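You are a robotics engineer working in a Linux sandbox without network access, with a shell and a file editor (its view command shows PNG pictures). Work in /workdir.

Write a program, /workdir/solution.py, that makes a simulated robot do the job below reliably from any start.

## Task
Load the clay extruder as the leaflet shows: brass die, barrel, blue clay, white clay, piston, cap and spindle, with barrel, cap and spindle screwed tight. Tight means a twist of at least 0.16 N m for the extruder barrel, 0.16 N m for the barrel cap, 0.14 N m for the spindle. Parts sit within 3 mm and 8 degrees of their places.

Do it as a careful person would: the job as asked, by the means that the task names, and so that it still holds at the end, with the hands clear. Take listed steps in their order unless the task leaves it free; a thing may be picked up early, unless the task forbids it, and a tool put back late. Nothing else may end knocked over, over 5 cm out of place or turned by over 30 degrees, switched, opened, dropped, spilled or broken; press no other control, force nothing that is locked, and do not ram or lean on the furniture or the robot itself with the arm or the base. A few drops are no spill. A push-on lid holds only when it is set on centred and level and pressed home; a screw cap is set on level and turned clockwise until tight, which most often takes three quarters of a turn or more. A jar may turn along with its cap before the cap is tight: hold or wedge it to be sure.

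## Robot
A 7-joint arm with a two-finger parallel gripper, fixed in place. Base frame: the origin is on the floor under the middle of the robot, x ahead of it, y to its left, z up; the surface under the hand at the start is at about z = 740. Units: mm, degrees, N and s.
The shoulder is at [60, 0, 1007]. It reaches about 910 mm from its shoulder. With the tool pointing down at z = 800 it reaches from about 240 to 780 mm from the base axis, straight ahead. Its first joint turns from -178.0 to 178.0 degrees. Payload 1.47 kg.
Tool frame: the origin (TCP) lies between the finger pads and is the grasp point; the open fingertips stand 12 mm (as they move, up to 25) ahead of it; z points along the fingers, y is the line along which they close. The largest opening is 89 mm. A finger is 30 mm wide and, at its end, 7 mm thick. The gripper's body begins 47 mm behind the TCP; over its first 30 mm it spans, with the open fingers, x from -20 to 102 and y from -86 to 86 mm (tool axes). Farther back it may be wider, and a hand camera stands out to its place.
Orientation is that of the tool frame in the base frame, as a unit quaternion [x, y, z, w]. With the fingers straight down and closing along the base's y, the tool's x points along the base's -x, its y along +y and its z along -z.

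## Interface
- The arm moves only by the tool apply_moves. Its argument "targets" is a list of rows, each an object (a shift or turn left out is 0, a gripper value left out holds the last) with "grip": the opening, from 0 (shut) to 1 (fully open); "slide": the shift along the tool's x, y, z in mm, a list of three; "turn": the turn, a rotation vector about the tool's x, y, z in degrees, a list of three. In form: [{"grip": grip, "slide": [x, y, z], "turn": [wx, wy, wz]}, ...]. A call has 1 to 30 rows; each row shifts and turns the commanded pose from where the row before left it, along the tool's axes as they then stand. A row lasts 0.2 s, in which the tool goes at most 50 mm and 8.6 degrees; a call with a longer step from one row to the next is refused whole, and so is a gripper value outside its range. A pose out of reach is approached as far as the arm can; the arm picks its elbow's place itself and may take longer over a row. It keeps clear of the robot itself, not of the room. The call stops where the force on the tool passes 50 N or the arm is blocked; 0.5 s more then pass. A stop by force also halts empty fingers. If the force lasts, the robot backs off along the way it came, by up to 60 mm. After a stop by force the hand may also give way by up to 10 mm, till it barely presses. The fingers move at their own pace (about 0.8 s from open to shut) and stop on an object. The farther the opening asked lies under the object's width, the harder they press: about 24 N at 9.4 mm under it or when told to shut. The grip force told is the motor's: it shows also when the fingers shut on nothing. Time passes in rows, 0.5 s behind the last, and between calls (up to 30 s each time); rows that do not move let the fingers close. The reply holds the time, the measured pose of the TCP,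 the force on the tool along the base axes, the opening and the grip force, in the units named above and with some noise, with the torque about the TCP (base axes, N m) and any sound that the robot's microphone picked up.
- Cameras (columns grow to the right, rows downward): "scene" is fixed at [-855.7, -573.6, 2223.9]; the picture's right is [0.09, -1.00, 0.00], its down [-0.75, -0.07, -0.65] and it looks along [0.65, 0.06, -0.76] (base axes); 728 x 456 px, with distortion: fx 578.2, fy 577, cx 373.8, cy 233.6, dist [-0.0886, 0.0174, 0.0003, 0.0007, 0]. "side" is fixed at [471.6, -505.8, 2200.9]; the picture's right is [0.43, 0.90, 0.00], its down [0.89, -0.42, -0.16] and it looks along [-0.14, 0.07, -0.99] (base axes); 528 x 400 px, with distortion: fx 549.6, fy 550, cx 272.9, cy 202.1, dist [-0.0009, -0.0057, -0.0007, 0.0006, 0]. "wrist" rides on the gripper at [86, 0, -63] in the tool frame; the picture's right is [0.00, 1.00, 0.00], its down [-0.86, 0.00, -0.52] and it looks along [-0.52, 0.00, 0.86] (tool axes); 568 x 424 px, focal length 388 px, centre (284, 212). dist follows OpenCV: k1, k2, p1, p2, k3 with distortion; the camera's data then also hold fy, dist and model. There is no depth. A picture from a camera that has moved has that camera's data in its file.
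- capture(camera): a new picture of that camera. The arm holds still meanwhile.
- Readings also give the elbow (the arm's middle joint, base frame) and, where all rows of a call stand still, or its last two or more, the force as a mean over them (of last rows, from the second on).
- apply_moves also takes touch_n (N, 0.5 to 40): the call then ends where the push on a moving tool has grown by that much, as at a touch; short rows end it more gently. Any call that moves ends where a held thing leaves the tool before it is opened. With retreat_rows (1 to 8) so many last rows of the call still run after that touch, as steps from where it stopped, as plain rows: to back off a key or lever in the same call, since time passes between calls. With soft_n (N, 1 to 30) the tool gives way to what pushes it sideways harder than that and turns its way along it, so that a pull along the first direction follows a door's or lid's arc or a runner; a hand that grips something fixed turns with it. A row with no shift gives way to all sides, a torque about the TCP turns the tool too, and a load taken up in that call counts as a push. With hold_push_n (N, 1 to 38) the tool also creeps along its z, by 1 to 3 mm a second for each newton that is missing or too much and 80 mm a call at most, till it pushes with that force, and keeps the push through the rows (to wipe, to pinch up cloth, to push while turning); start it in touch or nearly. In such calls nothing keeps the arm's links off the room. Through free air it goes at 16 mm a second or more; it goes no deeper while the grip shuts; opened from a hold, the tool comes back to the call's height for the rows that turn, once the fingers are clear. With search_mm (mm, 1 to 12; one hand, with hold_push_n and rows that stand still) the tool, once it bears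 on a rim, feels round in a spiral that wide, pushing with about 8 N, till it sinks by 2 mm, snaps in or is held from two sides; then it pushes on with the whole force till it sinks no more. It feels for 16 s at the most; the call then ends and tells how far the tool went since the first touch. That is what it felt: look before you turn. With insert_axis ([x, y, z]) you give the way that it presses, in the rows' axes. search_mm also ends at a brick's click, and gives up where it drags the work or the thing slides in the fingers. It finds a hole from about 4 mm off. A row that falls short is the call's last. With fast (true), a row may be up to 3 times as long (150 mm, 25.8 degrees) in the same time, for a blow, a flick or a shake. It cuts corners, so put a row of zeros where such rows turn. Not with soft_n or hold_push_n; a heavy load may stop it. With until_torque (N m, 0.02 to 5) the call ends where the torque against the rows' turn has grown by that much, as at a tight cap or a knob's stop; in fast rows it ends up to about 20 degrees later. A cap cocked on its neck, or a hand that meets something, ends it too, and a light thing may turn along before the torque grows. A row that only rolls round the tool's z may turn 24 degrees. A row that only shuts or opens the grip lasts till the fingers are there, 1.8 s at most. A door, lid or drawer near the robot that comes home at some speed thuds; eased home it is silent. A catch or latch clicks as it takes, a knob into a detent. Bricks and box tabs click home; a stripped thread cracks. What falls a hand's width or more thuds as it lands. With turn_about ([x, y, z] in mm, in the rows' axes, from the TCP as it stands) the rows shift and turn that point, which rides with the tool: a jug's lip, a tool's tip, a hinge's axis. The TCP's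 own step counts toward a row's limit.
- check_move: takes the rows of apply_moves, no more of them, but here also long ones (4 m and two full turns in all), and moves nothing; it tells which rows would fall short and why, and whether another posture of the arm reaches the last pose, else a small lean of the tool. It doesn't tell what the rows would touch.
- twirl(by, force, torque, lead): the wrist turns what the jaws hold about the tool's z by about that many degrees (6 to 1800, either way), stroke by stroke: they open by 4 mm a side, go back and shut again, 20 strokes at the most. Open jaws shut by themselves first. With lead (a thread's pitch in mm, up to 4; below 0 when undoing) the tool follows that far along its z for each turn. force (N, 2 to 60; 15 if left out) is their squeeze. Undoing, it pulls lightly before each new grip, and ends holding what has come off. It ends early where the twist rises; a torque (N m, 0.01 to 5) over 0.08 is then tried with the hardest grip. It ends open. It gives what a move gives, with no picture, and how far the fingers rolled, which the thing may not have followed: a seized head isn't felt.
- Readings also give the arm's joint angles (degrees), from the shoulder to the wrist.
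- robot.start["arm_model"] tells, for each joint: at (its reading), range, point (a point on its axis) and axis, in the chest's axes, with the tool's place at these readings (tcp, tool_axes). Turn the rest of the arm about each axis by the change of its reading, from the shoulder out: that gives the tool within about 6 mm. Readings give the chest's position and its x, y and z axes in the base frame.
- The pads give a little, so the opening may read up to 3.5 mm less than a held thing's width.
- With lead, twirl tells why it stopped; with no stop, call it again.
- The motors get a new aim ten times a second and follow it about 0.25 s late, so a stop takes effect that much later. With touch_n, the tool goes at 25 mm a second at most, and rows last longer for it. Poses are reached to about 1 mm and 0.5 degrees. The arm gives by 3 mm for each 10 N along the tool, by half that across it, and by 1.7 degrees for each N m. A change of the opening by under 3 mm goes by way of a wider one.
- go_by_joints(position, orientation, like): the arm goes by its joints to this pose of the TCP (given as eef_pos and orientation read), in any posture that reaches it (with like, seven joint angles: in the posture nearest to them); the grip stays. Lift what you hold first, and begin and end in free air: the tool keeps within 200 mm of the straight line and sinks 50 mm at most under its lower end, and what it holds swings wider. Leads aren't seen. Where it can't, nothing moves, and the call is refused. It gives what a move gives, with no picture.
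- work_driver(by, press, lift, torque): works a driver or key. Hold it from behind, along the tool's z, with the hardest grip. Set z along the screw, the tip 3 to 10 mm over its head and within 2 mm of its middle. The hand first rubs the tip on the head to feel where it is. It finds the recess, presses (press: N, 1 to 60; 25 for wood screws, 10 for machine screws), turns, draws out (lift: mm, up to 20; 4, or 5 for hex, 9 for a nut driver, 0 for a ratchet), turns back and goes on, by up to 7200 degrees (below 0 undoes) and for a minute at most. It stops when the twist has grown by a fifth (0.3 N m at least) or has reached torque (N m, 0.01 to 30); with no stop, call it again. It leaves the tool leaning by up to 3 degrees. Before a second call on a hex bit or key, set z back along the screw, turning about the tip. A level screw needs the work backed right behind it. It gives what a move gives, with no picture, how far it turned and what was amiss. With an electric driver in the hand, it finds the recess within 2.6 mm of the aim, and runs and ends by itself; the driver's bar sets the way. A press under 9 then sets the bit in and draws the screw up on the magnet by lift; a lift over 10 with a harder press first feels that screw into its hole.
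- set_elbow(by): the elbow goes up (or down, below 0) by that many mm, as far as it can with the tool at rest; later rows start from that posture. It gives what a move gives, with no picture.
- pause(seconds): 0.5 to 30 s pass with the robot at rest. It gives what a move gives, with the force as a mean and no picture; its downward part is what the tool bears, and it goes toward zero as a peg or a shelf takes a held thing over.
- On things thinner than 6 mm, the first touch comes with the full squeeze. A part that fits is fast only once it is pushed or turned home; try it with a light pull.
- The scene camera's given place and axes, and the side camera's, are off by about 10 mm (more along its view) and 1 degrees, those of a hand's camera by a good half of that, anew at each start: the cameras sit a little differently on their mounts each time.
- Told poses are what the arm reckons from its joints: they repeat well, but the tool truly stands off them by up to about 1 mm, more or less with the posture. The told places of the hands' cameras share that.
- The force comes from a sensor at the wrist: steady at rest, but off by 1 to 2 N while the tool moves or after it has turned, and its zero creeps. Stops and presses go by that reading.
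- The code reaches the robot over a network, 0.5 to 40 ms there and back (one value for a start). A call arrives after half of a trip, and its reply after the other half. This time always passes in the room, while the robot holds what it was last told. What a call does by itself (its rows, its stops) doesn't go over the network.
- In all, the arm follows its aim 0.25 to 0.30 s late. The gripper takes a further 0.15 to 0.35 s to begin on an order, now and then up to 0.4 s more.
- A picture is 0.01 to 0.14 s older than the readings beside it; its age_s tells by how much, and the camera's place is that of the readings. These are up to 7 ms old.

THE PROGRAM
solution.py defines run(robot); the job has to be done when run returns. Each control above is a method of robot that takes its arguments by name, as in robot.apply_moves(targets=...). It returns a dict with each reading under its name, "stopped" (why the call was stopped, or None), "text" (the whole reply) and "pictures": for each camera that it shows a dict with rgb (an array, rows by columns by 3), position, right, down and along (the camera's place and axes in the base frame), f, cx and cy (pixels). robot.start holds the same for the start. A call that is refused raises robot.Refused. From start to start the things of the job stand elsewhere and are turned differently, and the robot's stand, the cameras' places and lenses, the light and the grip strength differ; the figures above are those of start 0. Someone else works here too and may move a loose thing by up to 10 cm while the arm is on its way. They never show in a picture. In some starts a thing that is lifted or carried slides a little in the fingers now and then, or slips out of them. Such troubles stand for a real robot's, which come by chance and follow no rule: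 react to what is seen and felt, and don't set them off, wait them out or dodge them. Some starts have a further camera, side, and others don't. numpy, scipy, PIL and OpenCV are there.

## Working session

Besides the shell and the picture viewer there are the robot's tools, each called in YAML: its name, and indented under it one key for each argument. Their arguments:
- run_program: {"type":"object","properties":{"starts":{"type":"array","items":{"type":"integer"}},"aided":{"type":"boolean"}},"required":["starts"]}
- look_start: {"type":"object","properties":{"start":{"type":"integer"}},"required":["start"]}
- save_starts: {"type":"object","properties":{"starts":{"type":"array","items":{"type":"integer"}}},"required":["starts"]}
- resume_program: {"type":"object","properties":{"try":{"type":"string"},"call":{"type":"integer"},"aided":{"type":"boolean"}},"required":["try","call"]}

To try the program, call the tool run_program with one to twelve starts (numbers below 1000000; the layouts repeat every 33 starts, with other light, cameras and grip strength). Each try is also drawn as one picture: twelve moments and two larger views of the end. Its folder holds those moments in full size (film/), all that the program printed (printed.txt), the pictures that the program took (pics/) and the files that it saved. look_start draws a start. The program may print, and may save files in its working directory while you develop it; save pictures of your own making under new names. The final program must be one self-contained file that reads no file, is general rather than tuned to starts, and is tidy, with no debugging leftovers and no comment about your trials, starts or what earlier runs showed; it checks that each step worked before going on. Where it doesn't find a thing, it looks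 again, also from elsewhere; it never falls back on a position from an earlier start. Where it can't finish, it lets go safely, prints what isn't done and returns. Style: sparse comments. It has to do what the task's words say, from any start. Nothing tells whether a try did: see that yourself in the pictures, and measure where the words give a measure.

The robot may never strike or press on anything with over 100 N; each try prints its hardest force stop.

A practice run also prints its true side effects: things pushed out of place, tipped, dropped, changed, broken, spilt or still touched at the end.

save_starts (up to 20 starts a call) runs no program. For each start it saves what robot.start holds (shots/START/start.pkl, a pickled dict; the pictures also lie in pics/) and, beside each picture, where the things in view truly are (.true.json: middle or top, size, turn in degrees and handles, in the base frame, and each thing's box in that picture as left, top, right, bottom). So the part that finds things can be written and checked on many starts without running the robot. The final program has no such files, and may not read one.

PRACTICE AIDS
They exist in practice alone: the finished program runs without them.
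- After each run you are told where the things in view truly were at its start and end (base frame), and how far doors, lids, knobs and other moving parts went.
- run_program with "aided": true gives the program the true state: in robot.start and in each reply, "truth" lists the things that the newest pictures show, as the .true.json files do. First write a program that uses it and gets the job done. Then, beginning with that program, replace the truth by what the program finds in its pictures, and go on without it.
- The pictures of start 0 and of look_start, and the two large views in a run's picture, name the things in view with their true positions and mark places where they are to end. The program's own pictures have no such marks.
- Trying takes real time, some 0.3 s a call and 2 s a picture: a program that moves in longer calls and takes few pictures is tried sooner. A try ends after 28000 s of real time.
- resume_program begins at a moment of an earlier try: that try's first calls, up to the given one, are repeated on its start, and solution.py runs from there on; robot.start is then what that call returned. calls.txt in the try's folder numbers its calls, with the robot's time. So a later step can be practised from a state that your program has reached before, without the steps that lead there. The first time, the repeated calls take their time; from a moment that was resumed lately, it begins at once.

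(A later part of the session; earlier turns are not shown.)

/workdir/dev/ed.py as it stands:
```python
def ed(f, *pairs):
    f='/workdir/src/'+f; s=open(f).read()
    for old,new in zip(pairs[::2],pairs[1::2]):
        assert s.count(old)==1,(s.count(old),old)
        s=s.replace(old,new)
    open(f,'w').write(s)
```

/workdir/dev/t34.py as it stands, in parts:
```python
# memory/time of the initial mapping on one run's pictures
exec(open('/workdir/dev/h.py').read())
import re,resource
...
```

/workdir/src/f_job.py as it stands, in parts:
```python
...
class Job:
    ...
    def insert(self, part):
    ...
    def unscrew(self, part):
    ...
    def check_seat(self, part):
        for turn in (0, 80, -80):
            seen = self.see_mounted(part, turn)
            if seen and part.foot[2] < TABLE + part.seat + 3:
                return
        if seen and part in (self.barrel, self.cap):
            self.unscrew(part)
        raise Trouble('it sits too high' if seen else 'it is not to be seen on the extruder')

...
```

```bash
cd /workdir; cat src/a_geom.py src/d_arm.py src/e_room.py
```

```text
"""Loads the clay extruder: die, barrel, blue clay, white clay, piston, cap, spindle."""
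from contextlib import suppress
from copy import copy
from dataclasses import dataclass
from heapq import merge
from itertools import chain, islice

import cv2
import numpy as np
from scipy.optimize import least_squares, minimize
from scipy.spatial.transform import Rotation as Rot

TABLE = 740.0
UP = np.array([0.0, 0.0, 1.0])
SIDE = np.array([0.0, 1.0, 0.0])
SHOULDER = np.array([60.0, 0.0, 1007.0])
CAMERA = np.array([86.0, 0.0, -63.0])
GAZE = np.array([-0.5164, 0.0, 0.8564])
FLIP = np.diag([1.0, -1.0, -1.0])
OPEN = 88.8
ROLL = 165

# The stand's boss: height of its top over the table, outer and inner radius.
BOSS_TOP, BOSS_RADII = 74.0, (18.5, 10.5)
# The spindle: how far its red ring is from its tip, and the width of its rod.
RING, ROD = 21.9, 10
# The holes of the die rack, in its frame.
HOLES = np.array([(x, 0, 0) for x in (-75, -25, 25, 75)])


def wrap(angle):
    return (angle + 180) % 360 - 180


def unit(v):
    return v / (np.linalg.norm(v, axis=-1, keepdims=True) + 1e-12)


def dot(a, b):
    return (a * b).sum(-1)


def square_to(v, axis):
    return unit(v - dot(v, axis)[..., None] * axis)


def heading(angle):
    angle = np.radians(angle)
    return np.stack([np.cos(angle), np.sin(angle), np.zeros_like(angle)], -1)


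def bearing(v):
    return np.degrees(np.arctan2(v[1], v[0]))


def azimuth(p):
    return bearing(p[:2] - SHOULDER[:2])


def level(p, z):
    return np.array([p[0], p[1], z], float)


def attitude(yaw, tilt=0.0, lean=0.0):
    """Tool axes: x towards yaw, the fingers swung from straight down towards x by tilt."""
    return Rot.from_euler('ZXY', [yaw, lean, -tilt], degrees=True).as_matrix() @ FLIP


def angles(R):
    yaw, lean, tilt = Rot.from_matrix(R @ FLIP).as_euler('ZXY', degrees=True)
    return np.array([yaw, -tilt, lean])


def circle(centre, radius, n=72):
    return centre + radius * heading(np.arange(n) * 360 / n)


SHORT = 'the arm falls short'


class Trouble(Exception):
    """A step did not go as planned."""


def sweep(p0, e0, p1, e1, step=45.0, swing=False):
    """Poses from one place and set of angles to another, straight or swinging round the shoulder."""
    turn = wrap(azimuth(p1) - azimuth(p0))
    r0, r1 = (np.linalg.norm((p - SHOULDER)[:2]) for p in (p0, p1))
    length = np.linalg.norm([np.radians(turn) * max(r0, r1), r1 - r0, p1[2] - p0[2]] if swing else p1 - p0)
    count = max(1, int(np.ceil(max(length / step, np.abs(e1 - e0).sum() / 8.0))))
    poses = []
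    for t in np.arange(1, count + 1) / count:
        p = p0 + t * (p1 - p0)
        if swing:
            p = level(SHOULDER + (r0 + t * (r1 - r0)) * heading(azimuth(p0) + t * turn), p[2])
        poses.append((p, attitude(*(e0 + t * (e1 - e0)))))
    return poses


def unwound(p, R):
    """The angles of R, with the yaw counted so that the last joint stays in its range."""
    e = angles(R)
    e[0] = azimuth(p) + wrap(e[0] - azimuth(p))
    return e


class Arm:
    def __init__(self, robot):
        self.robot = robot
        self.read(robot.start)

    def read(self, reply, aim=None):
        """Takes the readings. Rows count from the commanded pose, which is estimated from the aim and the readings."""
        self.reply = reply
        self.p = np.array(reply['eef_pos'], float)
        self.R = Rot.from_quat(reply['orientation']).as_matrix()
        self.gap = reply['finger_gap']
        self.aim = self.p, self.R
        if aim and not reply['stopped'] and np.linalg.norm(self.p - aim[0]) < 3:
            lag = Rot.from_matrix(self.R @ aim[1].T).as_rotvec()
            self.aim = aim[0] + 0.3 * (self.p - aim[0]), Rot.from_rotvec(0.3 * lag).as_matrix() @ aim[1]
        dbg_reply(self, reply)  #D
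        return reply['stopped']

    def joint(self, number):
        return self.reply['joint angles'][number - 1]

    def angles(self):
        e = angles(self.R)
        near = azimuth(self.p) - self.joint(7)
        e[0] = near + wrap(e[0] - near)
        return e

    def follow(self, poses, opening=None, **options):
        """Goes through the poses; returns why the arm stopped, or None."""
        for i in range(0, len(poses), 30):
            rows, (p, R) = [], self.aim
            for q, S in poses[i:i + 30]:
                turn = Rot.from_matrix(R.T @ S).as_rotvec(degrees=True)
                rows.append({'slide': (R.T @ (q - p)).tolist(), 'turn': turn.tolist()})
                if opening is not None:
                    rows[-1]['grip'] = min(opening / OPEN, 1.0)
                p, R = q, S
            stopped = self.read(self.robot.apply_moves(targets=rows, **options), (p, R))
            if stopped:
                return stopped
            allowed = 4 if 'out of reach' in self.reply['text'] else 12
            if np.linalg.norm(self.p - p) > allowed or np.trace(self.R.T @ R) < 2.99:
                return SHORT
        return None

    def shift(self, p, R=None, step=45.0, **options):
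        """A straight move with at most a small turn."""
        e0 = self.angles()
        e1 = e0 if R is None else e0 + wrap(angles(R) - e0)
        return self.follow(sweep(self.p, e0, np.asarray(p, float), e1, step), **options)

    def settle(self, p, R):
        for _ in range(2):
            if np.linalg.norm((self.p - p)[:2]) > 0.7:
                self.shift(p, R)

    def carry(self, poses, opening=None):
        """Follows a long way, keeping the elbow on top."""
        for chunk in np.array_split(np.arange(len(poses)), len(poses) // 8 + 1):
            stopped = self.follow([poses[i] for i in chunk], opening) or self.raise_elbow()
            if stopped:
                return stopped
        return None

    def raise_elbow(self, slack=0.13):
        if abs(np.sin(np.radians([self.joint(2), self.joint(3)])).prod()) > slack:
            return self.read(self.robot.set_elbow(by=150), self.aim)
        return None

    def twisted(self):
        return abs(self.joint(3))

    def loosen(self):
        """Rolls the last joint back from its limit, and raises the elbow and the hand."""
        if abs(self.joint(7)) > ROLL:
            rows = [{'turn': [0, 0, -8 * float(np.sign(self.joint(7)))]}] * 6
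            self.read(self.robot.apply_moves(targets=rows, touch_n=6))
        self.raise_elbow()
        self.shift(level(self.p, TABLE + 370), touch_n=10)

    def untwist(self):
        """Draws the hand in by the joints, so that the first joint points the way of the arm."""
        direction = float(azimuth(self.p))
        p, quat = level(SHOULDER + 370 * heading(direction), self.p[2]), Rot.from_matrix(attitude(direction)).as_quat()
        self.raise_elbow(0.05)
        with suppress(self.robot.Refused):
            self.read(self.robot.go_by_joints(position=p.tolist(), orientation=quat.tolist(),
                                              like=[direction, -20, 0, 114, 0, 86, 0]))

    def grip(self, opening):
        self.read(self.robot.apply_moves(targets=[{'grip': min(opening / OPEN, 1.0)}]), self.aim)

    def picture(self):
        reply = self.robot.capture(camera='wrist')
        dbg_picture(self, reply)  #D
        return reply['pictures']['wrist']


def fingertip(gap):
    """How far the fingertips stand ahead of the TCP."""
    return float(np.interp(gap, [0, 18, 36, 44, 53, 71, OPEN], [24.6, 25.5, 24.6, 23.7, 22.4, 18.4, 12.3]))


def hand_points(gap):
    """Points on the fingers, the gripper's body, the camera and the wrist, in the tool frame."""
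    def block(xs, ys, zs):
        return np.stack(np.meshgrid(xs, ys, zs), -1).reshape(-1, 3)

    blocks = []
    for back, thick in ((0, 7), (10, 9), (22, 12), (36, 15), (46, 27), (56, 40)):
        ys = np.outer([-1, 1], gap / 2 + np.array([0, thick] if back < 30 else [thick])).ravel()
        blocks.append(block(np.linspace(-15, 15, 5 if back < 30 else 3), ys, [fingertip(gap) - back]))
    blocks.append(block([-25, 0, 25], np.linspace(-46, 46, 5), [-46, -62]))
    blocks.append(block([-14, 14], np.array([-1, 1]) * (gap / 3 + 59), [-47, -62, -77]))
    blocks.append(block([45, 75, 103], np.linspace(-48, 48, 5), [-46, -75, -105]))
    blocks.append(block([-57], [-20, 0, 20], [-74, -98, -122]))
    blocks.append(block([-14, 14], [-72, 72], [-98, -122, -150]))
    blocks += [circle(np.array([0, 0, z]), 50, 14) for z in (-74, -98, -122, -150)]
    blocks += [circle(np.array([0, 0, z]), 52, 10) for z in (-185, -220, -255, -290)]
    return np.vstack(blocks)


def posture(p, R):
    """For many poses with the elbow up: spare reach, joints 6 and 7, and points along the forearm."""
    z = R[..., 2]
    flange = p - 247 * z
    forearm = unit(flange - SHOULDER - 300 * UP)
    for _ in range(6):
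        offset = square_to(forearm, z)
        wrist = flange - 76 * offset
        distance = np.linalg.norm(wrist - SHOULDER, axis=-1, keepdims=True)
        out = (wrist - SHOULDER) / distance
        up = square_to(UP, out)
        along = np.minimum((297.7 ** 2 - 351.2 ** 2 + distance ** 2) / (2 * distance), 297)
        elbow = SHOULDER + along * out + np.sqrt(np.maximum(297.7 ** 2 - along ** 2, 0)) * up
        link = unit(wrist - elbow)
        forearm = 0.975 * link - 0.221 * square_to(up, link)
    sixth = np.degrees(np.arccos(np.clip(dot(forearm, z), -1, 1)))
    seventh = np.degrees(np.arctan2(dot(np.cross(offset, R[..., 0]), z), dot(offset, R[..., 0])))
    spare = np.minimum(643 - distance[..., 0], distance[..., 0] - 230)
    return spare, sixth, seventh, np.stack([wrist - k * forearm for k in (-20, 40, 100, 170)], -2)


def overwinds(now, seventh):
    """Whether joint 7, going from its present angle through these, would jump or be wound past its limit."""
    wound = np.unwrap(np.append(now, seventh), period=360)[1:]
    limits = np.append(np.full(len(wound) - 1, max(ROLL, abs(wound[0]))), ROLL)
    return (np.abs(np.diff(wound)) > 60).any() or (np.abs(wound) > limits + 2).any()


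def outside(*excesses):
    """Distance from a body, given how far a point exceeds each of its bounds."""
    return np.sqrt(sum(np.maximum(e, 0) ** 2 for e in excesses)) + np.minimum(np.maximum.reduce(excesses), 0)


def box_gap(points, frame, low, high):
    q = frame.local(points)
    return outside(*np.moveaxis(np.maximum(low - q, q - high), -1, 0))


def tube_gap(points, foot, axis, low, high, radius):
    q = points - foot
    h = q @ axis
    return outside(np.maximum(low - h, h - high), np.sqrt(np.abs(np.einsum('...i,...i', q, q) - h * h)) - radius)


class Room:
    """What the arm has to keep clear of."""

    def __init__(self, stand, table, depth, parts):
        self.stand, self.table, self.depth, self.parts = stand, table, depth, parts
        self.easel = self.rack = None
        self.other_dies = []

    def gaps(self, points, skip=()):
        """The distance of the points from each obstacle, the table first."""
        gaps = [points[..., 2] - TABLE, self.depth - 8 - self.table.local(points)[..., 0],
                box_gap(points, self.stand, (31, -59, 0), (84, 59, 8)),
                box_gap(points, self.stand, (0, -32, 0), (46, 32, 60)),
                tube_gap(points, self.stand.origin, UP, 44, 60, 32),
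                tube_gap(points, self.stand.origin, UP, 60, BOSS_TOP, 19)]
        if self.easel:
            x, y, z = np.moveaxis(self.easel.local(points), -1, 0)
            gaps.append(outside(np.maximum(0.503 * z - 0.864 * x, x - 195), np.abs(y) - 210, z - 265) - 5)
        if self.rack and self.rack not in skip:
            gaps.append(box_gap(points, self.rack, (-105, -26, 0), (105, 26, 36)))
            gaps += [tube_gap(points, die, UP, 36, 46, 18) for die in self.other_dies]
        for part in self.parts:
            if part.foot is not None and part not in skip:
                gaps.append(np.min([tube_gap(points, part.foot, part.axis, low, high, r + lobe)
                                    for low, high, r, lobe in part.shape.tubes], 0))
        return np.array(gaps)

    def hides(self, point, eye):
        line = point + np.arange(25, np.linalg.norm(eye - point), 12)[:, None] * unit(eye - point)
        return self.gaps(line)[1:].min() < 10

    def judge(self, poses, tool_points, skip=()):
        """For each pose: its least gap to each obstacle, how far it is from the limits of reach, and joint 7."""
        p, R = (np.array(x) for x in zip(*poses))
        spare, sixth, seventh, forearm = posture(p, R)
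        points = p[:, None] + np.einsum('nij,kj->nki', R, tool_points)
        gaps = np.minimum(self.gaps(points, skip).min(-1), self.gaps(forearm, skip).min(-1) - 55)
        return gaps.T, np.min([spare, 2 * (sixth - 15), 2 * (155 - sixth)], 0), seventh

    def route(self, arm, p, R, tool_points, skip=()):
        """The shortest way to a pose, by way of two raised points, that keeps clear of everything, or None."""
        e0, e1 = arm.angles(), unwound(p, R)
        hang = max(-(tool_points @ S[2]).min() for S in (arm.R, R))
        lowest = max(TABLE + 125 + hang, min(arm.p[2], p[2]))
        ways = []
        for rise in (0, 40, 80, 130, 180, 240, 300):
            for radius in (900, 660, 560, 470, 400):
                a, b = (level(SHOULDER + min(radius, np.linalg.norm((q - SHOULDER)[:2])) * heading(azimuth(q)),
                              max(q[2], lowest + rise)) for q in (arm.p, p))
                length = np.linalg.norm(a - arm.p) + np.linalg.norm(b - p)
                ways += [(length + abs(turn), a, b, e1 + [turn, 0, 0]) for turn in (0, 360, -360)]
        ends, end_ease, _ = self.judge([(arm.p, arm.R), (p, R)], tool_points, skip)
        best = (-np.inf, None)
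        for _, a, b, e in sorted(ways, key=lambda way: way[0]):
            if abs(e[0] - e0[0]) > 420:
                continue
            legs = [(arm.p, e0, a, e0, False), (a, e0, b, e, True), (b, e, p, e, False)]
            legs = [leg for leg in legs if leg[4] or np.linalg.norm(leg[2] - leg[0]) > 0.5]
            fine = [pose for *leg, swing in legs for pose in sweep(*leg, 20, swing)]
            gaps, ease, seventh = self.judge(fine, tool_points, skip)
            if ease.min() < min(0, end_ease.min()) - 2 or overwinds(arm.joint(7), seventh):
                continue
            margin = (gaps - np.minimum(35, ends.min(0) - 2)).min()
            if margin > best[0] and gaps.min() > min(3, ends.min() - 2):
                best = (margin, [pose for *leg, swing in legs for pose in sweep(*leg, 45, swing)])
            if best[0] >= 0:
                break
        return best[1]

    def best(self, options, tool_points, skip=()):
        """Yields those of the options (cost, poses to be passed, ...) that are in reach and clear, cheapest first."""
        options, rated = sorted(options, key=lambda option: option[0]), []
        while options or rated:
            if rated and (not options or rated[0][0] < options[0][0] + 1):
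                yield rated.pop(0)
                continue
            batch, options = options[:36], options[36:]
            gaps, ease, seventh = self.judge([pose for option in batch for pose in option[1]], tool_points, skip)
            ease = np.minimum(ease, 2 * (ROLL - np.abs(seventh)))
            gaps, ease = gaps.reshape(len(batch), -1, gaps.shape[-1]).min(1), ease.reshape(len(batch), -1).min(1)
            risk = 3 * np.exp(-np.maximum(gaps, 0) / 6).sum(1) + 2 * np.exp(-np.maximum(ease, 0) / 20)
            clear = (gaps.min(1) > 0.5) & (ease > 0)
            rated += [(cost + risk[i], *rest) for i, (cost, *rest) in enumerate(batch) if clear[i]]
            rated.sort(key=lambda option: option[0])
```

```bash
cd /workdir; cat src/b_view.py src/c_find.py
```

```text
class View:
    """A wrist picture. The shared array `mount` corrects the camera's told place and axes."""

    def __init__(self, picture, mount, gap=OPEN):
        self.mount, self.gap, self.fields = mount, gap, {}
        self.focal = picture['f']
        self.middle = np.array([picture['cx'], picture['cy']])
        u, _, vt = np.linalg.svd(np.column_stack([picture[k] for k in ('right', 'down', 'along')]))
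        self.told_axes, self.told_place = u @ vt, np.array(picture['position'], float)
        self.image = cv2.GaussianBlur(picture['rgb'].astype(np.uint8), (0, 0), 0.7)
        self.size = np.array(self.image.shape[1::-1])
        self.update()

    def update(self):
        self.axes = self.told_axes @ Rot.from_rotvec(self.mount[3:], degrees=True).as_matrix()
        self.place = self.told_place + self.told_axes @ self.mount[:3]

    def pixel(self, points):
        q = (points - self.place) @ self.axes
        return q[..., :2] / np.maximum(q[..., 2:], 1.0) * self.focal + self.middle

    def point(self, uv, z):
        rays = np.concatenate([(uv - self.middle) / self.focal, np.ones(uv.shape[:-1] + (1,))], -1) @ self.axes.T
        return self.place + rays * ((z - self.place[2]) / rays[..., 2:])

    def sample(self, uv, image=None):
        image = self.image if image is None else image
        flat = uv.astype(np.float32).reshape(-1, uv.shape[-2], 2)
        values = cv2.remap(image, flat, None, cv2.INTER_LINEAR, borderMode=cv2.BORDER_REPLICATE)
        return values.reshape(uv.shape[:-1] + (3,)).astype(np.float32)

    def shows(self, uv):
        """Whether pixels are in the picture and clear of the fingers."""
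        u, v = uv[..., 0], uv[..., 1]
        fingers = (v > 260) & (np.abs(u - self.middle[0]) > 1.45 * self.gap)
        return (u > 1) & (v > 1) & (u < self.size[0] - 2) & (v < self.size[1] - 2) & ~fingers

    def match(self, points, tangents, shifts, blur):
        """For each shift of a curve, how much of it lies on edges of its direction, and how much is in view.

        Points without a tangent ask for texture of any direction.
        """
        if blur not in self.fields:
            self.fields[blur] = (edge_field(self.image.astype(np.float32), blur) * 8192).astype(np.int16)
        middle = points + shifts.mean(0)
        tx, ty = unit(self.pixel(middle + 0.5 * tangents) - self.pixel(middle)).T
        wanted = np.column_stack([ty * ty - tx * tx, -2 * tx * ty, 0.6 * ~tangents.any(1)]) / 8192
        sums = []
        for i in range(0, len(shifts), 200):
            uv = self.pixel(points + shifts[i:i + 200, None])
            field, seen = self.sample(uv, self.fields[blur]), self.shows(uv)
            sums.append([(dot(field, wanted) * seen).sum(1), seen.sum(1)])
        return np.hstack(sums)


def edge_field(image, blur=0):
    """Edge direction as a doubled angle, of length near 1 on clear edges of either polarity, and texture."""
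    gx = cv2.Sobel(image, cv2.CV_32F, 1, 0) / 8
    gy = cv2.Sobel(image, cv2.CV_32F, 0, 1) / 8
    energy, noise = dot(gx, gx) + dot(gy, gy), 4 + (0.03 * image.mean(-1)) ** 2
    shading = cv2.erode(cv2.blur(energy, (3, 3)), np.ones((7, 7), np.uint8))
    scale = (cv2.dilate(energy, np.ones((5, 5), np.uint8)) + 3 * shading if blur else energy) + noise
    field = np.dstack([(dot(gx, gx) - dot(gy, gy)) / scale, 2 * dot(gx, gy) / scale, energy / (energy + 3 * noise)])
    return cv2.GaussianBlur(field, (0, 0), blur) * max(1, blur) ** 0.75 if blur else field


def tones(image):
    """Log lightness, redness and yellowness."""
    r, g, b = np.moveaxis(np.log(image + 8), -1, 0)
    return np.stack([(r + g + b) / 3, r + b - 2 * g, (r + g) / 2 - b], -1)


class Grid:
    """A level raster on which pictures are laid flat at a chosen height."""

    def __init__(self, centre, half, pitch=1.5, yaw=0.0):
        self.pitch = pitch
        x, y = np.meshgrid(*[np.arange(-h, h + pitch / 2, pitch) for h in np.broadcast_to(half, 2)])
        self.xy = (centre + x[..., None] * heading(yaw) + y[..., None] * heading(yaw + 90))[..., :2]

    def lay(self, view, z):
        uv = view.pixel(np.dstack([self.xy, np.full(self.xy.shape[:2], z)]))
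        return view.sample(uv), view.shows(uv)

    def polar(self, radius):
        n = int(radius / self.pitch + 3)
        y, x = np.mgrid[-n:n + 1, -n:n + 1] * self.pitch
        return np.hypot(x, y), np.arctan2(y, x)

    def mean(self, image, inner, outer):
        r, _ = self.polar(outer)
        kernel = ((r >= inner) & (r <= outer)).astype(np.float32)
        return cv2.filter2D(image.astype(np.float32), -1, kernel / kernel.sum(), borderType=cv2.BORDER_CONSTANT)

    def rings(self, image, radii):
        r, phi = self.polar(max(radii))
        kernel = sum(np.exp(-0.5 * ((r - q) / (0.8 * self.pitch)) ** 2) / q for q in radii)
        kernel /= kernel.sum()
        field = edge_field(image)
        return (cv2.filter2D(field[..., 0], -1, kernel * np.cos(2 * phi))
                + cv2.filter2D(field[..., 1], -1, kernel * np.sin(2 * phi)))

    def peaks(self, score, count):
        tops = np.flatnonzero(score >= cv2.dilate(score, np.ones((int(14 / self.pitch) * 2 + 1,) * 2, np.uint8)))
        tops = tops[np.argsort(-score.flat[tops])[:count]]
        return [(self.xy.reshape(-1, 2)[i], float(score.flat[i])) for i in tops]


def spot_boss(view, around=None, reach=400):
    """The best place for a steel ring on a red plate, and its score."""
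    z = TABLE + BOSS_TOP
    grid = Grid(view.point(view.middle, z) if around is None else around, reach + 35, 1.0 if reach < 100 else 1.5)
    image, seen = grid.lay(view, z)
    red = tones(grid.lay(view, z - 14)[0])[..., 1]
    red = np.clip((red - np.median(tones(view.image[::3, ::3].astype(float))[..., 1])) / 0.3, 0, 1)
    plate = np.clip(grid.mean(red, 21, 29) / 0.6, 0, 1)
    steel = np.clip(1.6 - 1.6 * grid.mean(red, 0, 10), 0, 1)
    xy, score = grid.peaks(grid.rings(image, BOSS_RADII) * plate * steel * (grid.mean(seen, 0, 30) > 0.98), 1)[0]
    return level(xy, z), score


def section(radius, lobe, count):
    """Points and tangents round a circle with six lobes of that depth."""
    phi = np.linspace(0, 2 * np.pi, count, endpoint=False)
    out, r = heading(np.degrees(phi)), (radius + lobe * np.cos(6 * phi))[:, None]
    return r * out, unit(r * np.cross(UP, out) - 6 * lobe * np.sin(6 * phi)[:, None] * out)


class Shape:
    """Stacked cylinders (from, to, radius, depth of six lobes) with further circles (height, radius) on them.

    The lowest cylinder may be threaded up to some height, or widen by a share `taper` per mm.
    """

    def __init__(self, tubes, marks=(), bevel=0.0, thread=0, taper=0.0):
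        self.tubes = [(*tube, 0)[:4] for tube in tubes]
        self.bevel, self.taper, self.length = bevel, taper, tubes[-1][1]
        self.rings = [(h, r - bevel, lobe) for low, high, r, lobe in self.tubes for h in (low + bevel, high - bevel)]
        self.rings += [(*mark, 0) for mark in marks]
        circles = [(h, *section(r, lobe, int(2.5 * r + 12 * lobe) + 4)) for h, r, lobe in self.rings]
        self.points = np.vstack([points + h * UP for h, points, _ in circles])
        self.tangents = np.vstack([tangents for _, _, tangents in circles])
        self.walls = [section(r, lobe, 240) for _, _, r, lobe in self.tubes]
        self.thread = np.arange(1, thread, 0.7)[:, None] * UP

    def smooth(self):
        shape = copy(self)
        shape.thread = self.thread[:0]
        return shape

    def outline(self, foot, axis, eye, tips=None):
        """Points and tangents of the edges that can be seen from eye. A lobe points along tips, by default level."""
        tips = square_to(np.cross(axis, UP) + [1e-6, 0, 0] if tips is None else tips, axis)
        frame = np.array([tips, np.cross(axis, tips), axis])
        eye, lines = frame @ (eye - foot), []
        for (low, high, _, _), (points, tangents) in zip(self.tubes, self.walls):
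            facing = np.cross(eye - points, tangents)[:, 2] > 0
            heights = np.arange(low + 1 + self.bevel, high - self.bevel, 2.0)[:, None] * UP
            lines += [heights + point for point in ((points + np.roll(points, 1, 0)) / 2)[facing != np.roll(facing, 1)]]
        points = np.vstack([self.points] + lines)
        tangents = np.vstack([self.tangents, np.tile(UP, (len(points) - len(self.points), 1))])
        x, y, h = np.moveaxis(points[:, None] + unit(eye - points)[:, None] * np.geomspace(1, 120, 24)[:, None], -1, 0)
        r, wave, skin = np.hypot(x, y), np.cos(6 * np.arctan2(y, x)), self.bevel + 0.1
        hidden = np.any([(h > low + skin) & (h < high - skin) & (r < radius + lobe * wave - skin)
                         for low, high, radius, lobe in self.tubes], (0, 2))
        stem = self.tubes[0][1]
        points[:, :2] *= 1 + self.taper * (points[:, 2:] - stem / 2) * (points[:, 2:] < stem)
        points, tangents = np.vstack([points[~hidden], self.thread]), np.vstack([tangents[~hidden], 0 * self.thread])
        return foot + points @ frame, tangents @ frame

    def score(self, views, foot, axis, shifts=np.zeros((1, 3)), blur=0.7, tips=None):
        hits, seen, least = 0, 0, 0
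        for view in views:
            points, tangents = self.outline(foot, axis, view.place, tips)
            hit, count = view.match(points, tangents, shifts, blur)
            hits, seen, least = hits + hit, seen + count, max(least, 0.8 * len(points))
        return hits / np.maximum(seen, least)

    def locate(self, views, start, axis, reach, directions=np.eye(3)[:2]):
        """For a plumb axis, the best place for the foot within reach along the directions, and the score there."""
        pixel = min(np.linalg.norm(view.place - start) / view.focal for view in views)
        fits = []
        for turn in range(0, 60, 10) if self.tubes[-1][3] else [0]:
            foot = start
            for blur, half, step in ((1.2, reach, 1.2), (0.7, 2 * pixel, 0.5), (0.7, 0.5 * pixel, 0.15)):
                shifts = lattice(half, step * pixel, len(directions)) @ directions
                scores = self.score(views, foot, axis, shifts, blur, heading(turn))
                foot = foot + shifts[scores.argmax()]
            fits.append((foot, float(scores.max())))
        return max(fits, key=lambda fit: fit[1])


def lattice(half, step, dimensions=2):
    count = int(np.ceil(half / step))
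    return np.stack(np.meshgrid(*[np.arange(-count, count + 1) * step] * dimensions), -1).reshape(-1, dimensions)


BOSS = Shape([(-0.5, 0, BOSS_RADII[0])], [(0, BOSS_RADII[1])])


def calibrate(views, mount, boss):
    """Fits the camera's mount and the boss's place to where each view shows the boss."""
    sights = []
    for view in views:
        centre, score = spot_boss(view, boss, 25)
        if score > 0.5:
            centre, _ = BOSS.locate([view], centre, UP, 2)
            sights.append((view, view.pixel(centre)))

    def errors(x):
        mount[:] = x[:6]
        out = [x[:3] / 7, x[3:6] / 0.6]
        for view, uv in sights:
            view.update()
            out.append(view.pixel(level(x[6:], boss[2])) - uv)
        return np.concatenate(out)

    x = least_squares(errors, np.append(mount, boss[:2]), loss='soft_l1', f_scale=2).x
    errors(x)
    for view in views:
        view.update()
    return level(x[6:], boss[2]), len(sights)


class Frame:
    """A place on the table with a heading."""

    def __init__(self, origin, yaw):
        self.origin, self.yaw = level(origin, TABLE), yaw
        self.axes = np.column_stack([heading(yaw), heading(yaw + 90), UP])

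    def world(self, local):
        return self.origin + np.asarray(local, float) @ self.axes.T

    def local(self, points):
        return (points - self.origin) @ self.axes


def fit_wires(views, wires, spacing, origin, yaws, shifts, blur):
    """The frame, among those yaws and shifts, in which the polylines lie best on edges."""
    points, tangents = [], []
    for wire in wires:
        for a, b in zip(np.array(wire[:-1], float), np.array(wire[1:], float)):
            count = int(np.ceil(np.linalg.norm(b - a) / spacing))
            points += [a + (b - a) * (i + 0.5) / count for i in range(count)]
            tangents += [unit(b - a)] * count
    best = (-1.0, None)
    for yaw in yaws:
        frame = Frame(origin, yaw)
        moves = shifts @ frame.axes.T[:2]
        hits, seen = np.sum([v.match(frame.world(points), tangents @ frame.axes.T, moves, blur) for v in views], 0)
        scores = hits / (seen + len(points))
        if scores.max() > best[0]:
            best = (float(scores.max()), Frame(origin + moves[scores.argmax()], yaw))
    return best


def span(middle, half, step):
    return middle + lattice(half, step, 1)[:, 0]


def along_x(offsets):
    return np.column_stack([offsets, np.zeros(len(offsets))])


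def find_stand(views, boss):
    """The stand's frame: origin under the boss, x towards its foot plate."""
    wires = [[(31, -32, 8), (31, -59, 8), (84, -59, 8), (84, 59, 8), (31, 59, 8), (31, 32, 8)],
             [(0, -31.5, 60), (45.5, -31.5, 60), (45.5, 31.5, 60), (0, 31.5, 60)]]
    return fit_wires(views, wires, 4, boss, np.arange(0, 360, 1.5), np.zeros((1, 2)), 2.0)[1]


def find_table(views, stand):
    """The table's frame, on its near edge with x towards the wall, and its depth."""
    edge = [[(0, -450, 0), (0, 450, 0)]]
    _, near = fit_wires(views, edge, 15, stand.origin, span(stand.yaw, 8, 0.5), along_x(np.arange(-330, -90, 2)), 2.0)
    _, far = fit_wires(views, edge, 8, stand.origin, [near.yaw], along_x(np.arange(230, 480, 2)), 2.0)
    return near, float(near.local(far.origin)[0])


def find_easel(views, table, depth):
    """The frame of the leaflet's easel, on its lower edge with x towards its back."""
    board = [[(0, -210, 3), (0, 210, 3), (152, 210, 264), (152, -210, 264), (0, -210, 3)]]
    shifts = np.array([(x, y) for x in np.arange(-190, 120, 8) for y in np.arange(-560, 561, 8)])
    start = table.world([depth - 220, 0, 0])
    _, frame = fit_wires(views, board, 40, start, span(table.yaw, 30, 3), shifts, 4.0)
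    score, frame = fit_wires(views, board, 10, frame.origin, span(frame.yaw, 3, 0.5), lattice(10, 2), 2.0)
    return frame if score > 0.2 else None


def find_rack(views, die):
    """The frame of the rack in one of whose four holes the die sits."""
    top = [[(-105, -26, 36), (105, -26, 36), (105, 26, 36), (-105, 26, 36), (-105, -26, 36)]]
    return fit_wires(views, top, 5, die, np.arange(0, 180, 1.5), HOLES[:, :2], 2.0)[1]


@dataclass(eq=False)
class Part:
    """A part to be loaded. Heights on it run along its axis from its foot, the end that goes in first."""
    name: str
    shape: Shape
    width: float       # between the fingers
    hold: float        # the fingers reach down to this height on it
    waist: float       # the height by which it is found and taken when it lies
    face: tuple        # height and radius of the disc that shows its colour
    tone: tuple        # that colour, relative to the table's
    spread: tuple
    mouth: float       # height over the table of the rim that it enters
    entry: float       # how far it goes in without turning
    seat: float        # height over the table of its foot when loaded
    rests: list        # slope of its axis and height of its foot when it is loose, the usual way first
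    pitch: float = 0
    torque: float = 0
    flank: tuple = None  # colour and spread of its side, where they differ
    foot: np.ndarray = None
    axis: np.ndarray = None
    clarity: float = 1   # how well the pictures fitted that pose

    def point(self, height):
        return self.foot + height * self.axis

    def lies(self):
        return abs(self.axis[2]) < 0.7

    def slope(self):
        return np.degrees(np.arcsin(self.axis[2]))

    def likeness(self, tone, shaded=False, lying=False):
        wanted, spread = self.tone, np.multiply(self.spread, (2.5, 1.2, 1.2) if shaded else 1)
        if lying and self.flank:
            wanted, spread = self.flank
        return 1 / (1 + (((tone - wanted) / spread) ** 2).sum(-1) / 5) ** 2


def make_parts():
    """The parts in the leaflet's order."""
    die = Shape([(0, 14, 9.3), (13.8, 24, 17.9)], bevel=0.6, taper=0.016)
    barrel = Shape([(0, 26, 25.2), (26, 104.4, 20.8)], [(103.5, 17.3)], 0.2)
    slug = Shape([(0, 27, 15.7)], bevel=0.6)
    piston = Shape([(0, 22, 16)], [(5.2, 16), (16.8, 16)], 0.65)
    cap = Shape([(0, 21.4, 26), (21.4, 29.4, 11.3)], [(23.6, 24.2), (29.4, 6.5), (0, 21)], 0.1)
    spindle = Shape([(0, 69.5, 4.7), (69.5, 88.1, 22.4, 3.15)], [(RING - 1.7, 5.1), (RING + 1.7, 5.1)], 0.35, 60)
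    return [
        Part('brass die', die, 36, 15.7, 19, (23.6, 17.5), (-0.1, -0.55, 0.75), (0.5, 0.25, 0.3), 74, 14, 60,
             [(90, 22), (90, 0), (-90, 24), (35, 6.5), (0, 18), (-90, 60), (35, 42.5)]),
        Part('barrel', barrel, 41, 68, 62, (104, 17.3), (-0.7, 0.06, -0.12), (0.45, 0.12, 0.18), 74, 5, 60,
             [(90, 0), (-3, 26.5), (-90, 104.4), (24, 23), (32, 21.4)], 3, 0.25,
             ((0.22, 0.08, -0.2), (0.35, 0.06, 0.08))),
        Part('blue clay', slug, 31, 10, 14, (26.4, 15.1), (-0.3, 0.12, -0.66), (0.45, 0.15, 0.18), 165, 81, 84,
             [(90, 0), (0, 15.7)]),
        Part('white clay', slug, 31, 10, 14, (26.4, 15.1), (0.28, 0.05, -0.15), (0.22, 0.1, 0.1), 165, 54, 111,
             [(90, 0), (0, 15.7)]),
        Part('piston', piston, 32, 10, 11, (21.4, 15.4), (0, -0.53, 0.75), (0.4, 0.22, 0.25), 165, 27, 138,
             [(90, 0), (0, 16)]),
        Part('cap', cap, 52, 4, 13, (21.4, 26), (-0.75, 0.07, -0.3), (0.4, 0.12, 0.2), 165, 5, 151,
             [(90, 0), (-90, 29.4), (0, 26)], 3, 0.25),
        Part('spindle', spindle, 51, 68, 78, (78, 22.8), (-0.5, 0.8, 0.3), (0.5, 0.28, 0.22), 181, 4, 161,
             [(0, 23), (15, 4.6), (-90, 88.1)], 4, 0.22),
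    ]


def colour_map(part, views, grid, bare, z, *look):
    """How well discs at height z have the part's colour in the better of the views."""
    layers = [np.full(grid.xy.shape[:2], -1.0)]
    for view in views:
        table, seen = grid.lay(view, TABLE)
        if (seen & bare).sum() * grid.pitch ** 2 > 3000:
            table[~(seen & bare)] = np.median(table[seen & bare], 0)
            table = cv2.medianBlur(table.astype(np.uint8), int(110 / grid.pitch) * 2 + 1).astype(np.float32)
            image, seen = grid.lay(view, z)
            layers.append(np.where(seen, grid.mean(part.likeness(tones(image) - tones(table), *look), 0, 12), -1))
    layers = np.sort(layers, axis=0)[::-1]
    return np.take_along_axis(layers, (layers >= 0).sum(0)[None] // 3, 0)[0]


def pierced(views, centre):
    """From 0 to 1, how clearly a level face shows a dark hole in its middle."""
    def lightness(view, radius):
        return np.log(view.sample(view.pixel(circle(centre, radius, 16))).sum(-1) + 24)

    contrast = np.median([np.median(lightness(view, 9)) - lightness(view, 1.5).mean() for view in views])
    return float(np.clip(contrast / 0.3 - 0.3, 0, 1))


def nearest_views(views, point, count=4):
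    views = [v for v in views if v.shows(v.pixel(circle(point, 15, 6))).all()]
    return sorted(views, key=lambda v: np.linalg.norm(v.place - point))[:count]


def fit_lying(part, views, waist, yaws, slope, reach=10):
    """The best pose at that slope of a part whose waist is near that point."""
    def pose(yaw):
        axis = np.cos(np.radians(slope)) * heading(yaw) + np.sin(np.radians(slope)) * UP
        return waist - part.waist * axis, axis

    for reach, blur, step in ((reach, 2.0, 2.5), (2.4, 0.7, 0.8), (0.6, 0.7, 0.3)):
        shifts = np.pad(lattice(reach, step), ((0, 0), (0, 1)))
        best, yaw = max(((part.shape.score(views, *pose(a), shifts, blur), a) for a in yaws), key=lambda t: t[0].max())
        waist, yaws = waist + shifts[best.argmax()], span(yaw, 3 * step / 1.25, step / 1.25)
    return *pose(yaw), float(best.max())


def spot(part, views, grid, bare, free, slope, rest):
    """Places for a part that rests in one way, as (score, foot, axis)."""
    lying, sine = abs(slope) < 60, np.sin(np.radians(slope))
    low, _, radius, _ = max(part.shape.tubes, key=lambda tube: tube[2])
    height, radius = (part.waist, 0) if lying else part.face if slope > 0 else (low, radius)
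    z = TABLE + rest + height * sine
    colour = colour_map(part, views, grid, bare, z + 8 * lying, (slope, rest) != part.rests[0], lying)
    promise = colour * (free & (colour > 0.1))
    if not lying and promise.any():
        rim = circle(level((0, 0), z), radius, 20)
        shifts = np.pad(grid.xy[promise > 0], ((0, 0), (0, 1)))
        hits, seen = np.sum([v.match(rim, unit(np.cross(UP, rim)), shifts, 2.0) for v in views], 0)
        promise[promise > 0] = np.minimum(promise[promise > 0], 0.5) * hits / (seen + len(rim))
    found = []
    for xy, value in grid.peaks(promise, 6 if lying else 4):
        near = nearest_views(views, level(xy, z))
        if value <= 0 or not near:
            continue
        if lying:
            reach = 30 if part.name == 'barrel' else 10
            foot, axis, edges = fit_lying(part, near, level(xy, z), np.arange(0, 360, 8), slope, reach)
        else:
            axis, (foot, edges) = sine * UP, part.shape.locate(near, level(xy, TABLE + rest), sine * UP, 6)
        if not lying and part.name in ('brass die', 'piston', 'white clay'):
            hole = pierced(near, foot + (part.face[0] * axis if slope > 0 else 0))
            edges *= hole if part.name == 'brass die' else 1 - hole
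        there = np.linalg.norm(grid.xy - (foot + height * axis)[:2], axis=-1).argmin()
        found.append((edges * min(1.0, colour.flat[there] / 0.5) * free.flat[there], foot, axis))
    return found
```

```bash
cd /workdir; cp -r src src_v6; python3 - <<'E'
import sys
sys.path.insert(0,'/workdir/dev')
from ed import ed
ed('f_job.py', "        if seen and part in (self.barrel, self.cap):\n            self.unscrew(part)", "        if seen and part is self.barrel:\n            self.unscrew(part)")
E
cat dev/slip.py; cat dev/mk.sh; cat dev/dbg.py; df -h /workdir | tail -1; free -m
```

```text
# simulated slips like the real ones: a part leaves the fingers once, 0.5-1.5 s after it was lifted
_follow = Arm.carry
def _slip(self, poses, opening=None, **options):
    job = DBG['job']; h = job.hold; done = DBG.setdefault('slipped', [])
    rng = DBG.setdefault('rng', np.random.default_rng(int(abs(self.p[0] * 100))))
    if h and len(poses) > 4 and not options and h.part not in done and job.holds():
        done.append(h.part); k = int(rng.integers(1, min(6, len(poses) - 2)))
        rows, (p, R) = [], self.aim
        for i, (q, S) in enumerate(poses[:k + 2]):
            rows.append({'slide': (R.T @ (q - p)).tolist(), 'turn': Rot.from_matrix(R.T @ S).as_rotvec(degrees=True).tolist()})
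            if i >= k - 1: rows[-1]['grip'] = min(1, (h.width + 20) / OPEN)
            p, R = q, S
        self.read(self.robot.apply_moves(targets=rows[:30])); log('SLIP', h.part.name, 'at', poses[k][0], 'row', k, 'of', len(poses)); self.grip(0)
        return 'the held thing left the tool'
    return _follow(self, poses, opening, **options)
Arm.carry = _slip
#!/bin/bash
cd /workdir
if [ "$1" = final ]; then cat src/[a-z]_*.py | grep -v '#D$' > solution.py; else cat src/[a-z]_*.py dev/dbg.py > solution.py; fi
python3 -m py_compile solution.py && wc -l solution.py

import pickle, time
np.set_printoptions(suppress=True, precision=1, linewidth=250)
DBG = {'truth': {}, 'n': 0, 'pics': [], 'calls': 0}
TNAME = {'barrel': 'extruder barrel', 'blue clay': 'blue clay slug', 'white clay': 'white clay slug', 'cap': 'barrel cap'}
LEN = {'brass die': 24, 'barrel': 105, 'blue clay': 27, 'white clay': 27, 'piston': 22, 'cap': 30, 'spindle': 88}
def log(*a):
    with open('log.txt', 'a') as f: f.write(' '.join(map(str, a)).replace('array', '').replace('np.float64', '') + '\n')
def dbg_reply(arm, rep):
    DBG['calls'] += 1
    extra = [k for k in rep if 'short' in k or 'reach' in k or 'sound' in k or 'heard' in k or 'went' in k]
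    log('   . #%d t%.0f' % (DBG['calls'] - 1, rep['clock']), arm.p, angles(arm.R), 'F', np.array(rep['ft_force']), 'gap', arm.gap, 'j', np.round(rep['joint angles']).astype(int), ('STOP ' + rep['stopped'][:110]) if rep['stopped'] else '', {k: rep[k] for k in extra} or '', 'OUTOFREACH' if 'out of reach' in rep['text'] else '')
    for t in rep.get('truth', []): DBG['truth'][t['name']] = t
def dbg_picture(arm, rep):
    DBG['calls'] += 1
    for t in rep.get('truth', []): DBG['truth'][t['name']] = t
    DBG['n'] += 1
    log('   . #%d picture %d' % (DBG['calls'] - 1, DBG['n']))
    pic = dict(rep['pictures']['wrist']); pic['rgb'] = cv2.imencode('.png', pic['rgb'])[1]
    with open('pics.pkl', 'ab') as f: pickle.dump(dict(n=DBG['n'], pic=pic, truth=rep.get('truth'), p=arm.p, R=arm.R, gap=arm.gap, mount=DBG['job'].mount.copy(), boss=DBG['job'].boss, hold=DBG['job'].hold and (DBG['job'].hold.part.name, DBG['job'].hold.tilt, DBG['job'].hold.height, DBG['job'].hold.point)), f)
def dbg_truth(part):
    return DBG['truth'].get(TNAME.get(part.name, part.name))
def dbg_part(part):
    t = dbg_truth(part)
    if t: log('  TRUE', part.name, t['centre'], 'tilt', t['tilt'], 'yaw', t['yaw'], 'err', part.point(LEN[part.name] / 2) - t['centre'], '%.1f' % wrap(bearing(part.axis) + 90 - t['yaw']) if abs(part.axis[2]) < .5 else '')
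def dbg_hold(job):
    if not DBG['truth']: return
    rep = job.robot.capture(camera='wrist'); DBG['calls'] += 1
    for t in rep.get('truth', []): DBG['truth'][t['name']] = t
    h = job.hold; t = dbg_truth(h.part); c = job.arm.p + job.arm.R @ (h.foot + h.axis * LEN[h.part.name] / 2)
    log('  HOLD', h.part.name, t['centre'], 'tilt', t['tilt'], 'mine %.1f' % np.degrees(np.arccos(np.clip((job.arm.R @ h.axis)[2], -1, 1))), 'err(tool)', job.arm.R.T @ (c - t['centre']), 'off axis', (np.array(t['centre']) - job.boss)[:2])
def dbg_room(job):
    r = job.room; L = DBG['truth'].get('leaflet')
    log('room', r.stand.yaw, r.table.yaw, r.table.local(job.boss), r.depth, 'easel', r.easel and (r.table.local(r.easel.origin), r.easel.yaw), (r.easel.world([96.5, 0, 0]) - L['centre'])[:2] if L and r.easel else '', 'rack', r.rack and (r.rack.origin, r.rack.yaw), DBG['truth'].get('die rack', {}).get('centre'))
_init = Job.__init__
def _new(self, robot):
    DBG['job'] = self; _init(self, robot)
Job.__init__ = _new
/dev/vda        252G  8.2G   73G  11% /
               total        used        free      shared  buff/cache   available
Mem:            3984         317        3730          13         122        3667
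Swap:              0           0           0
```

```bash
cd /workdir; dev/mk.sh
```

```text
1575 solution.py
```

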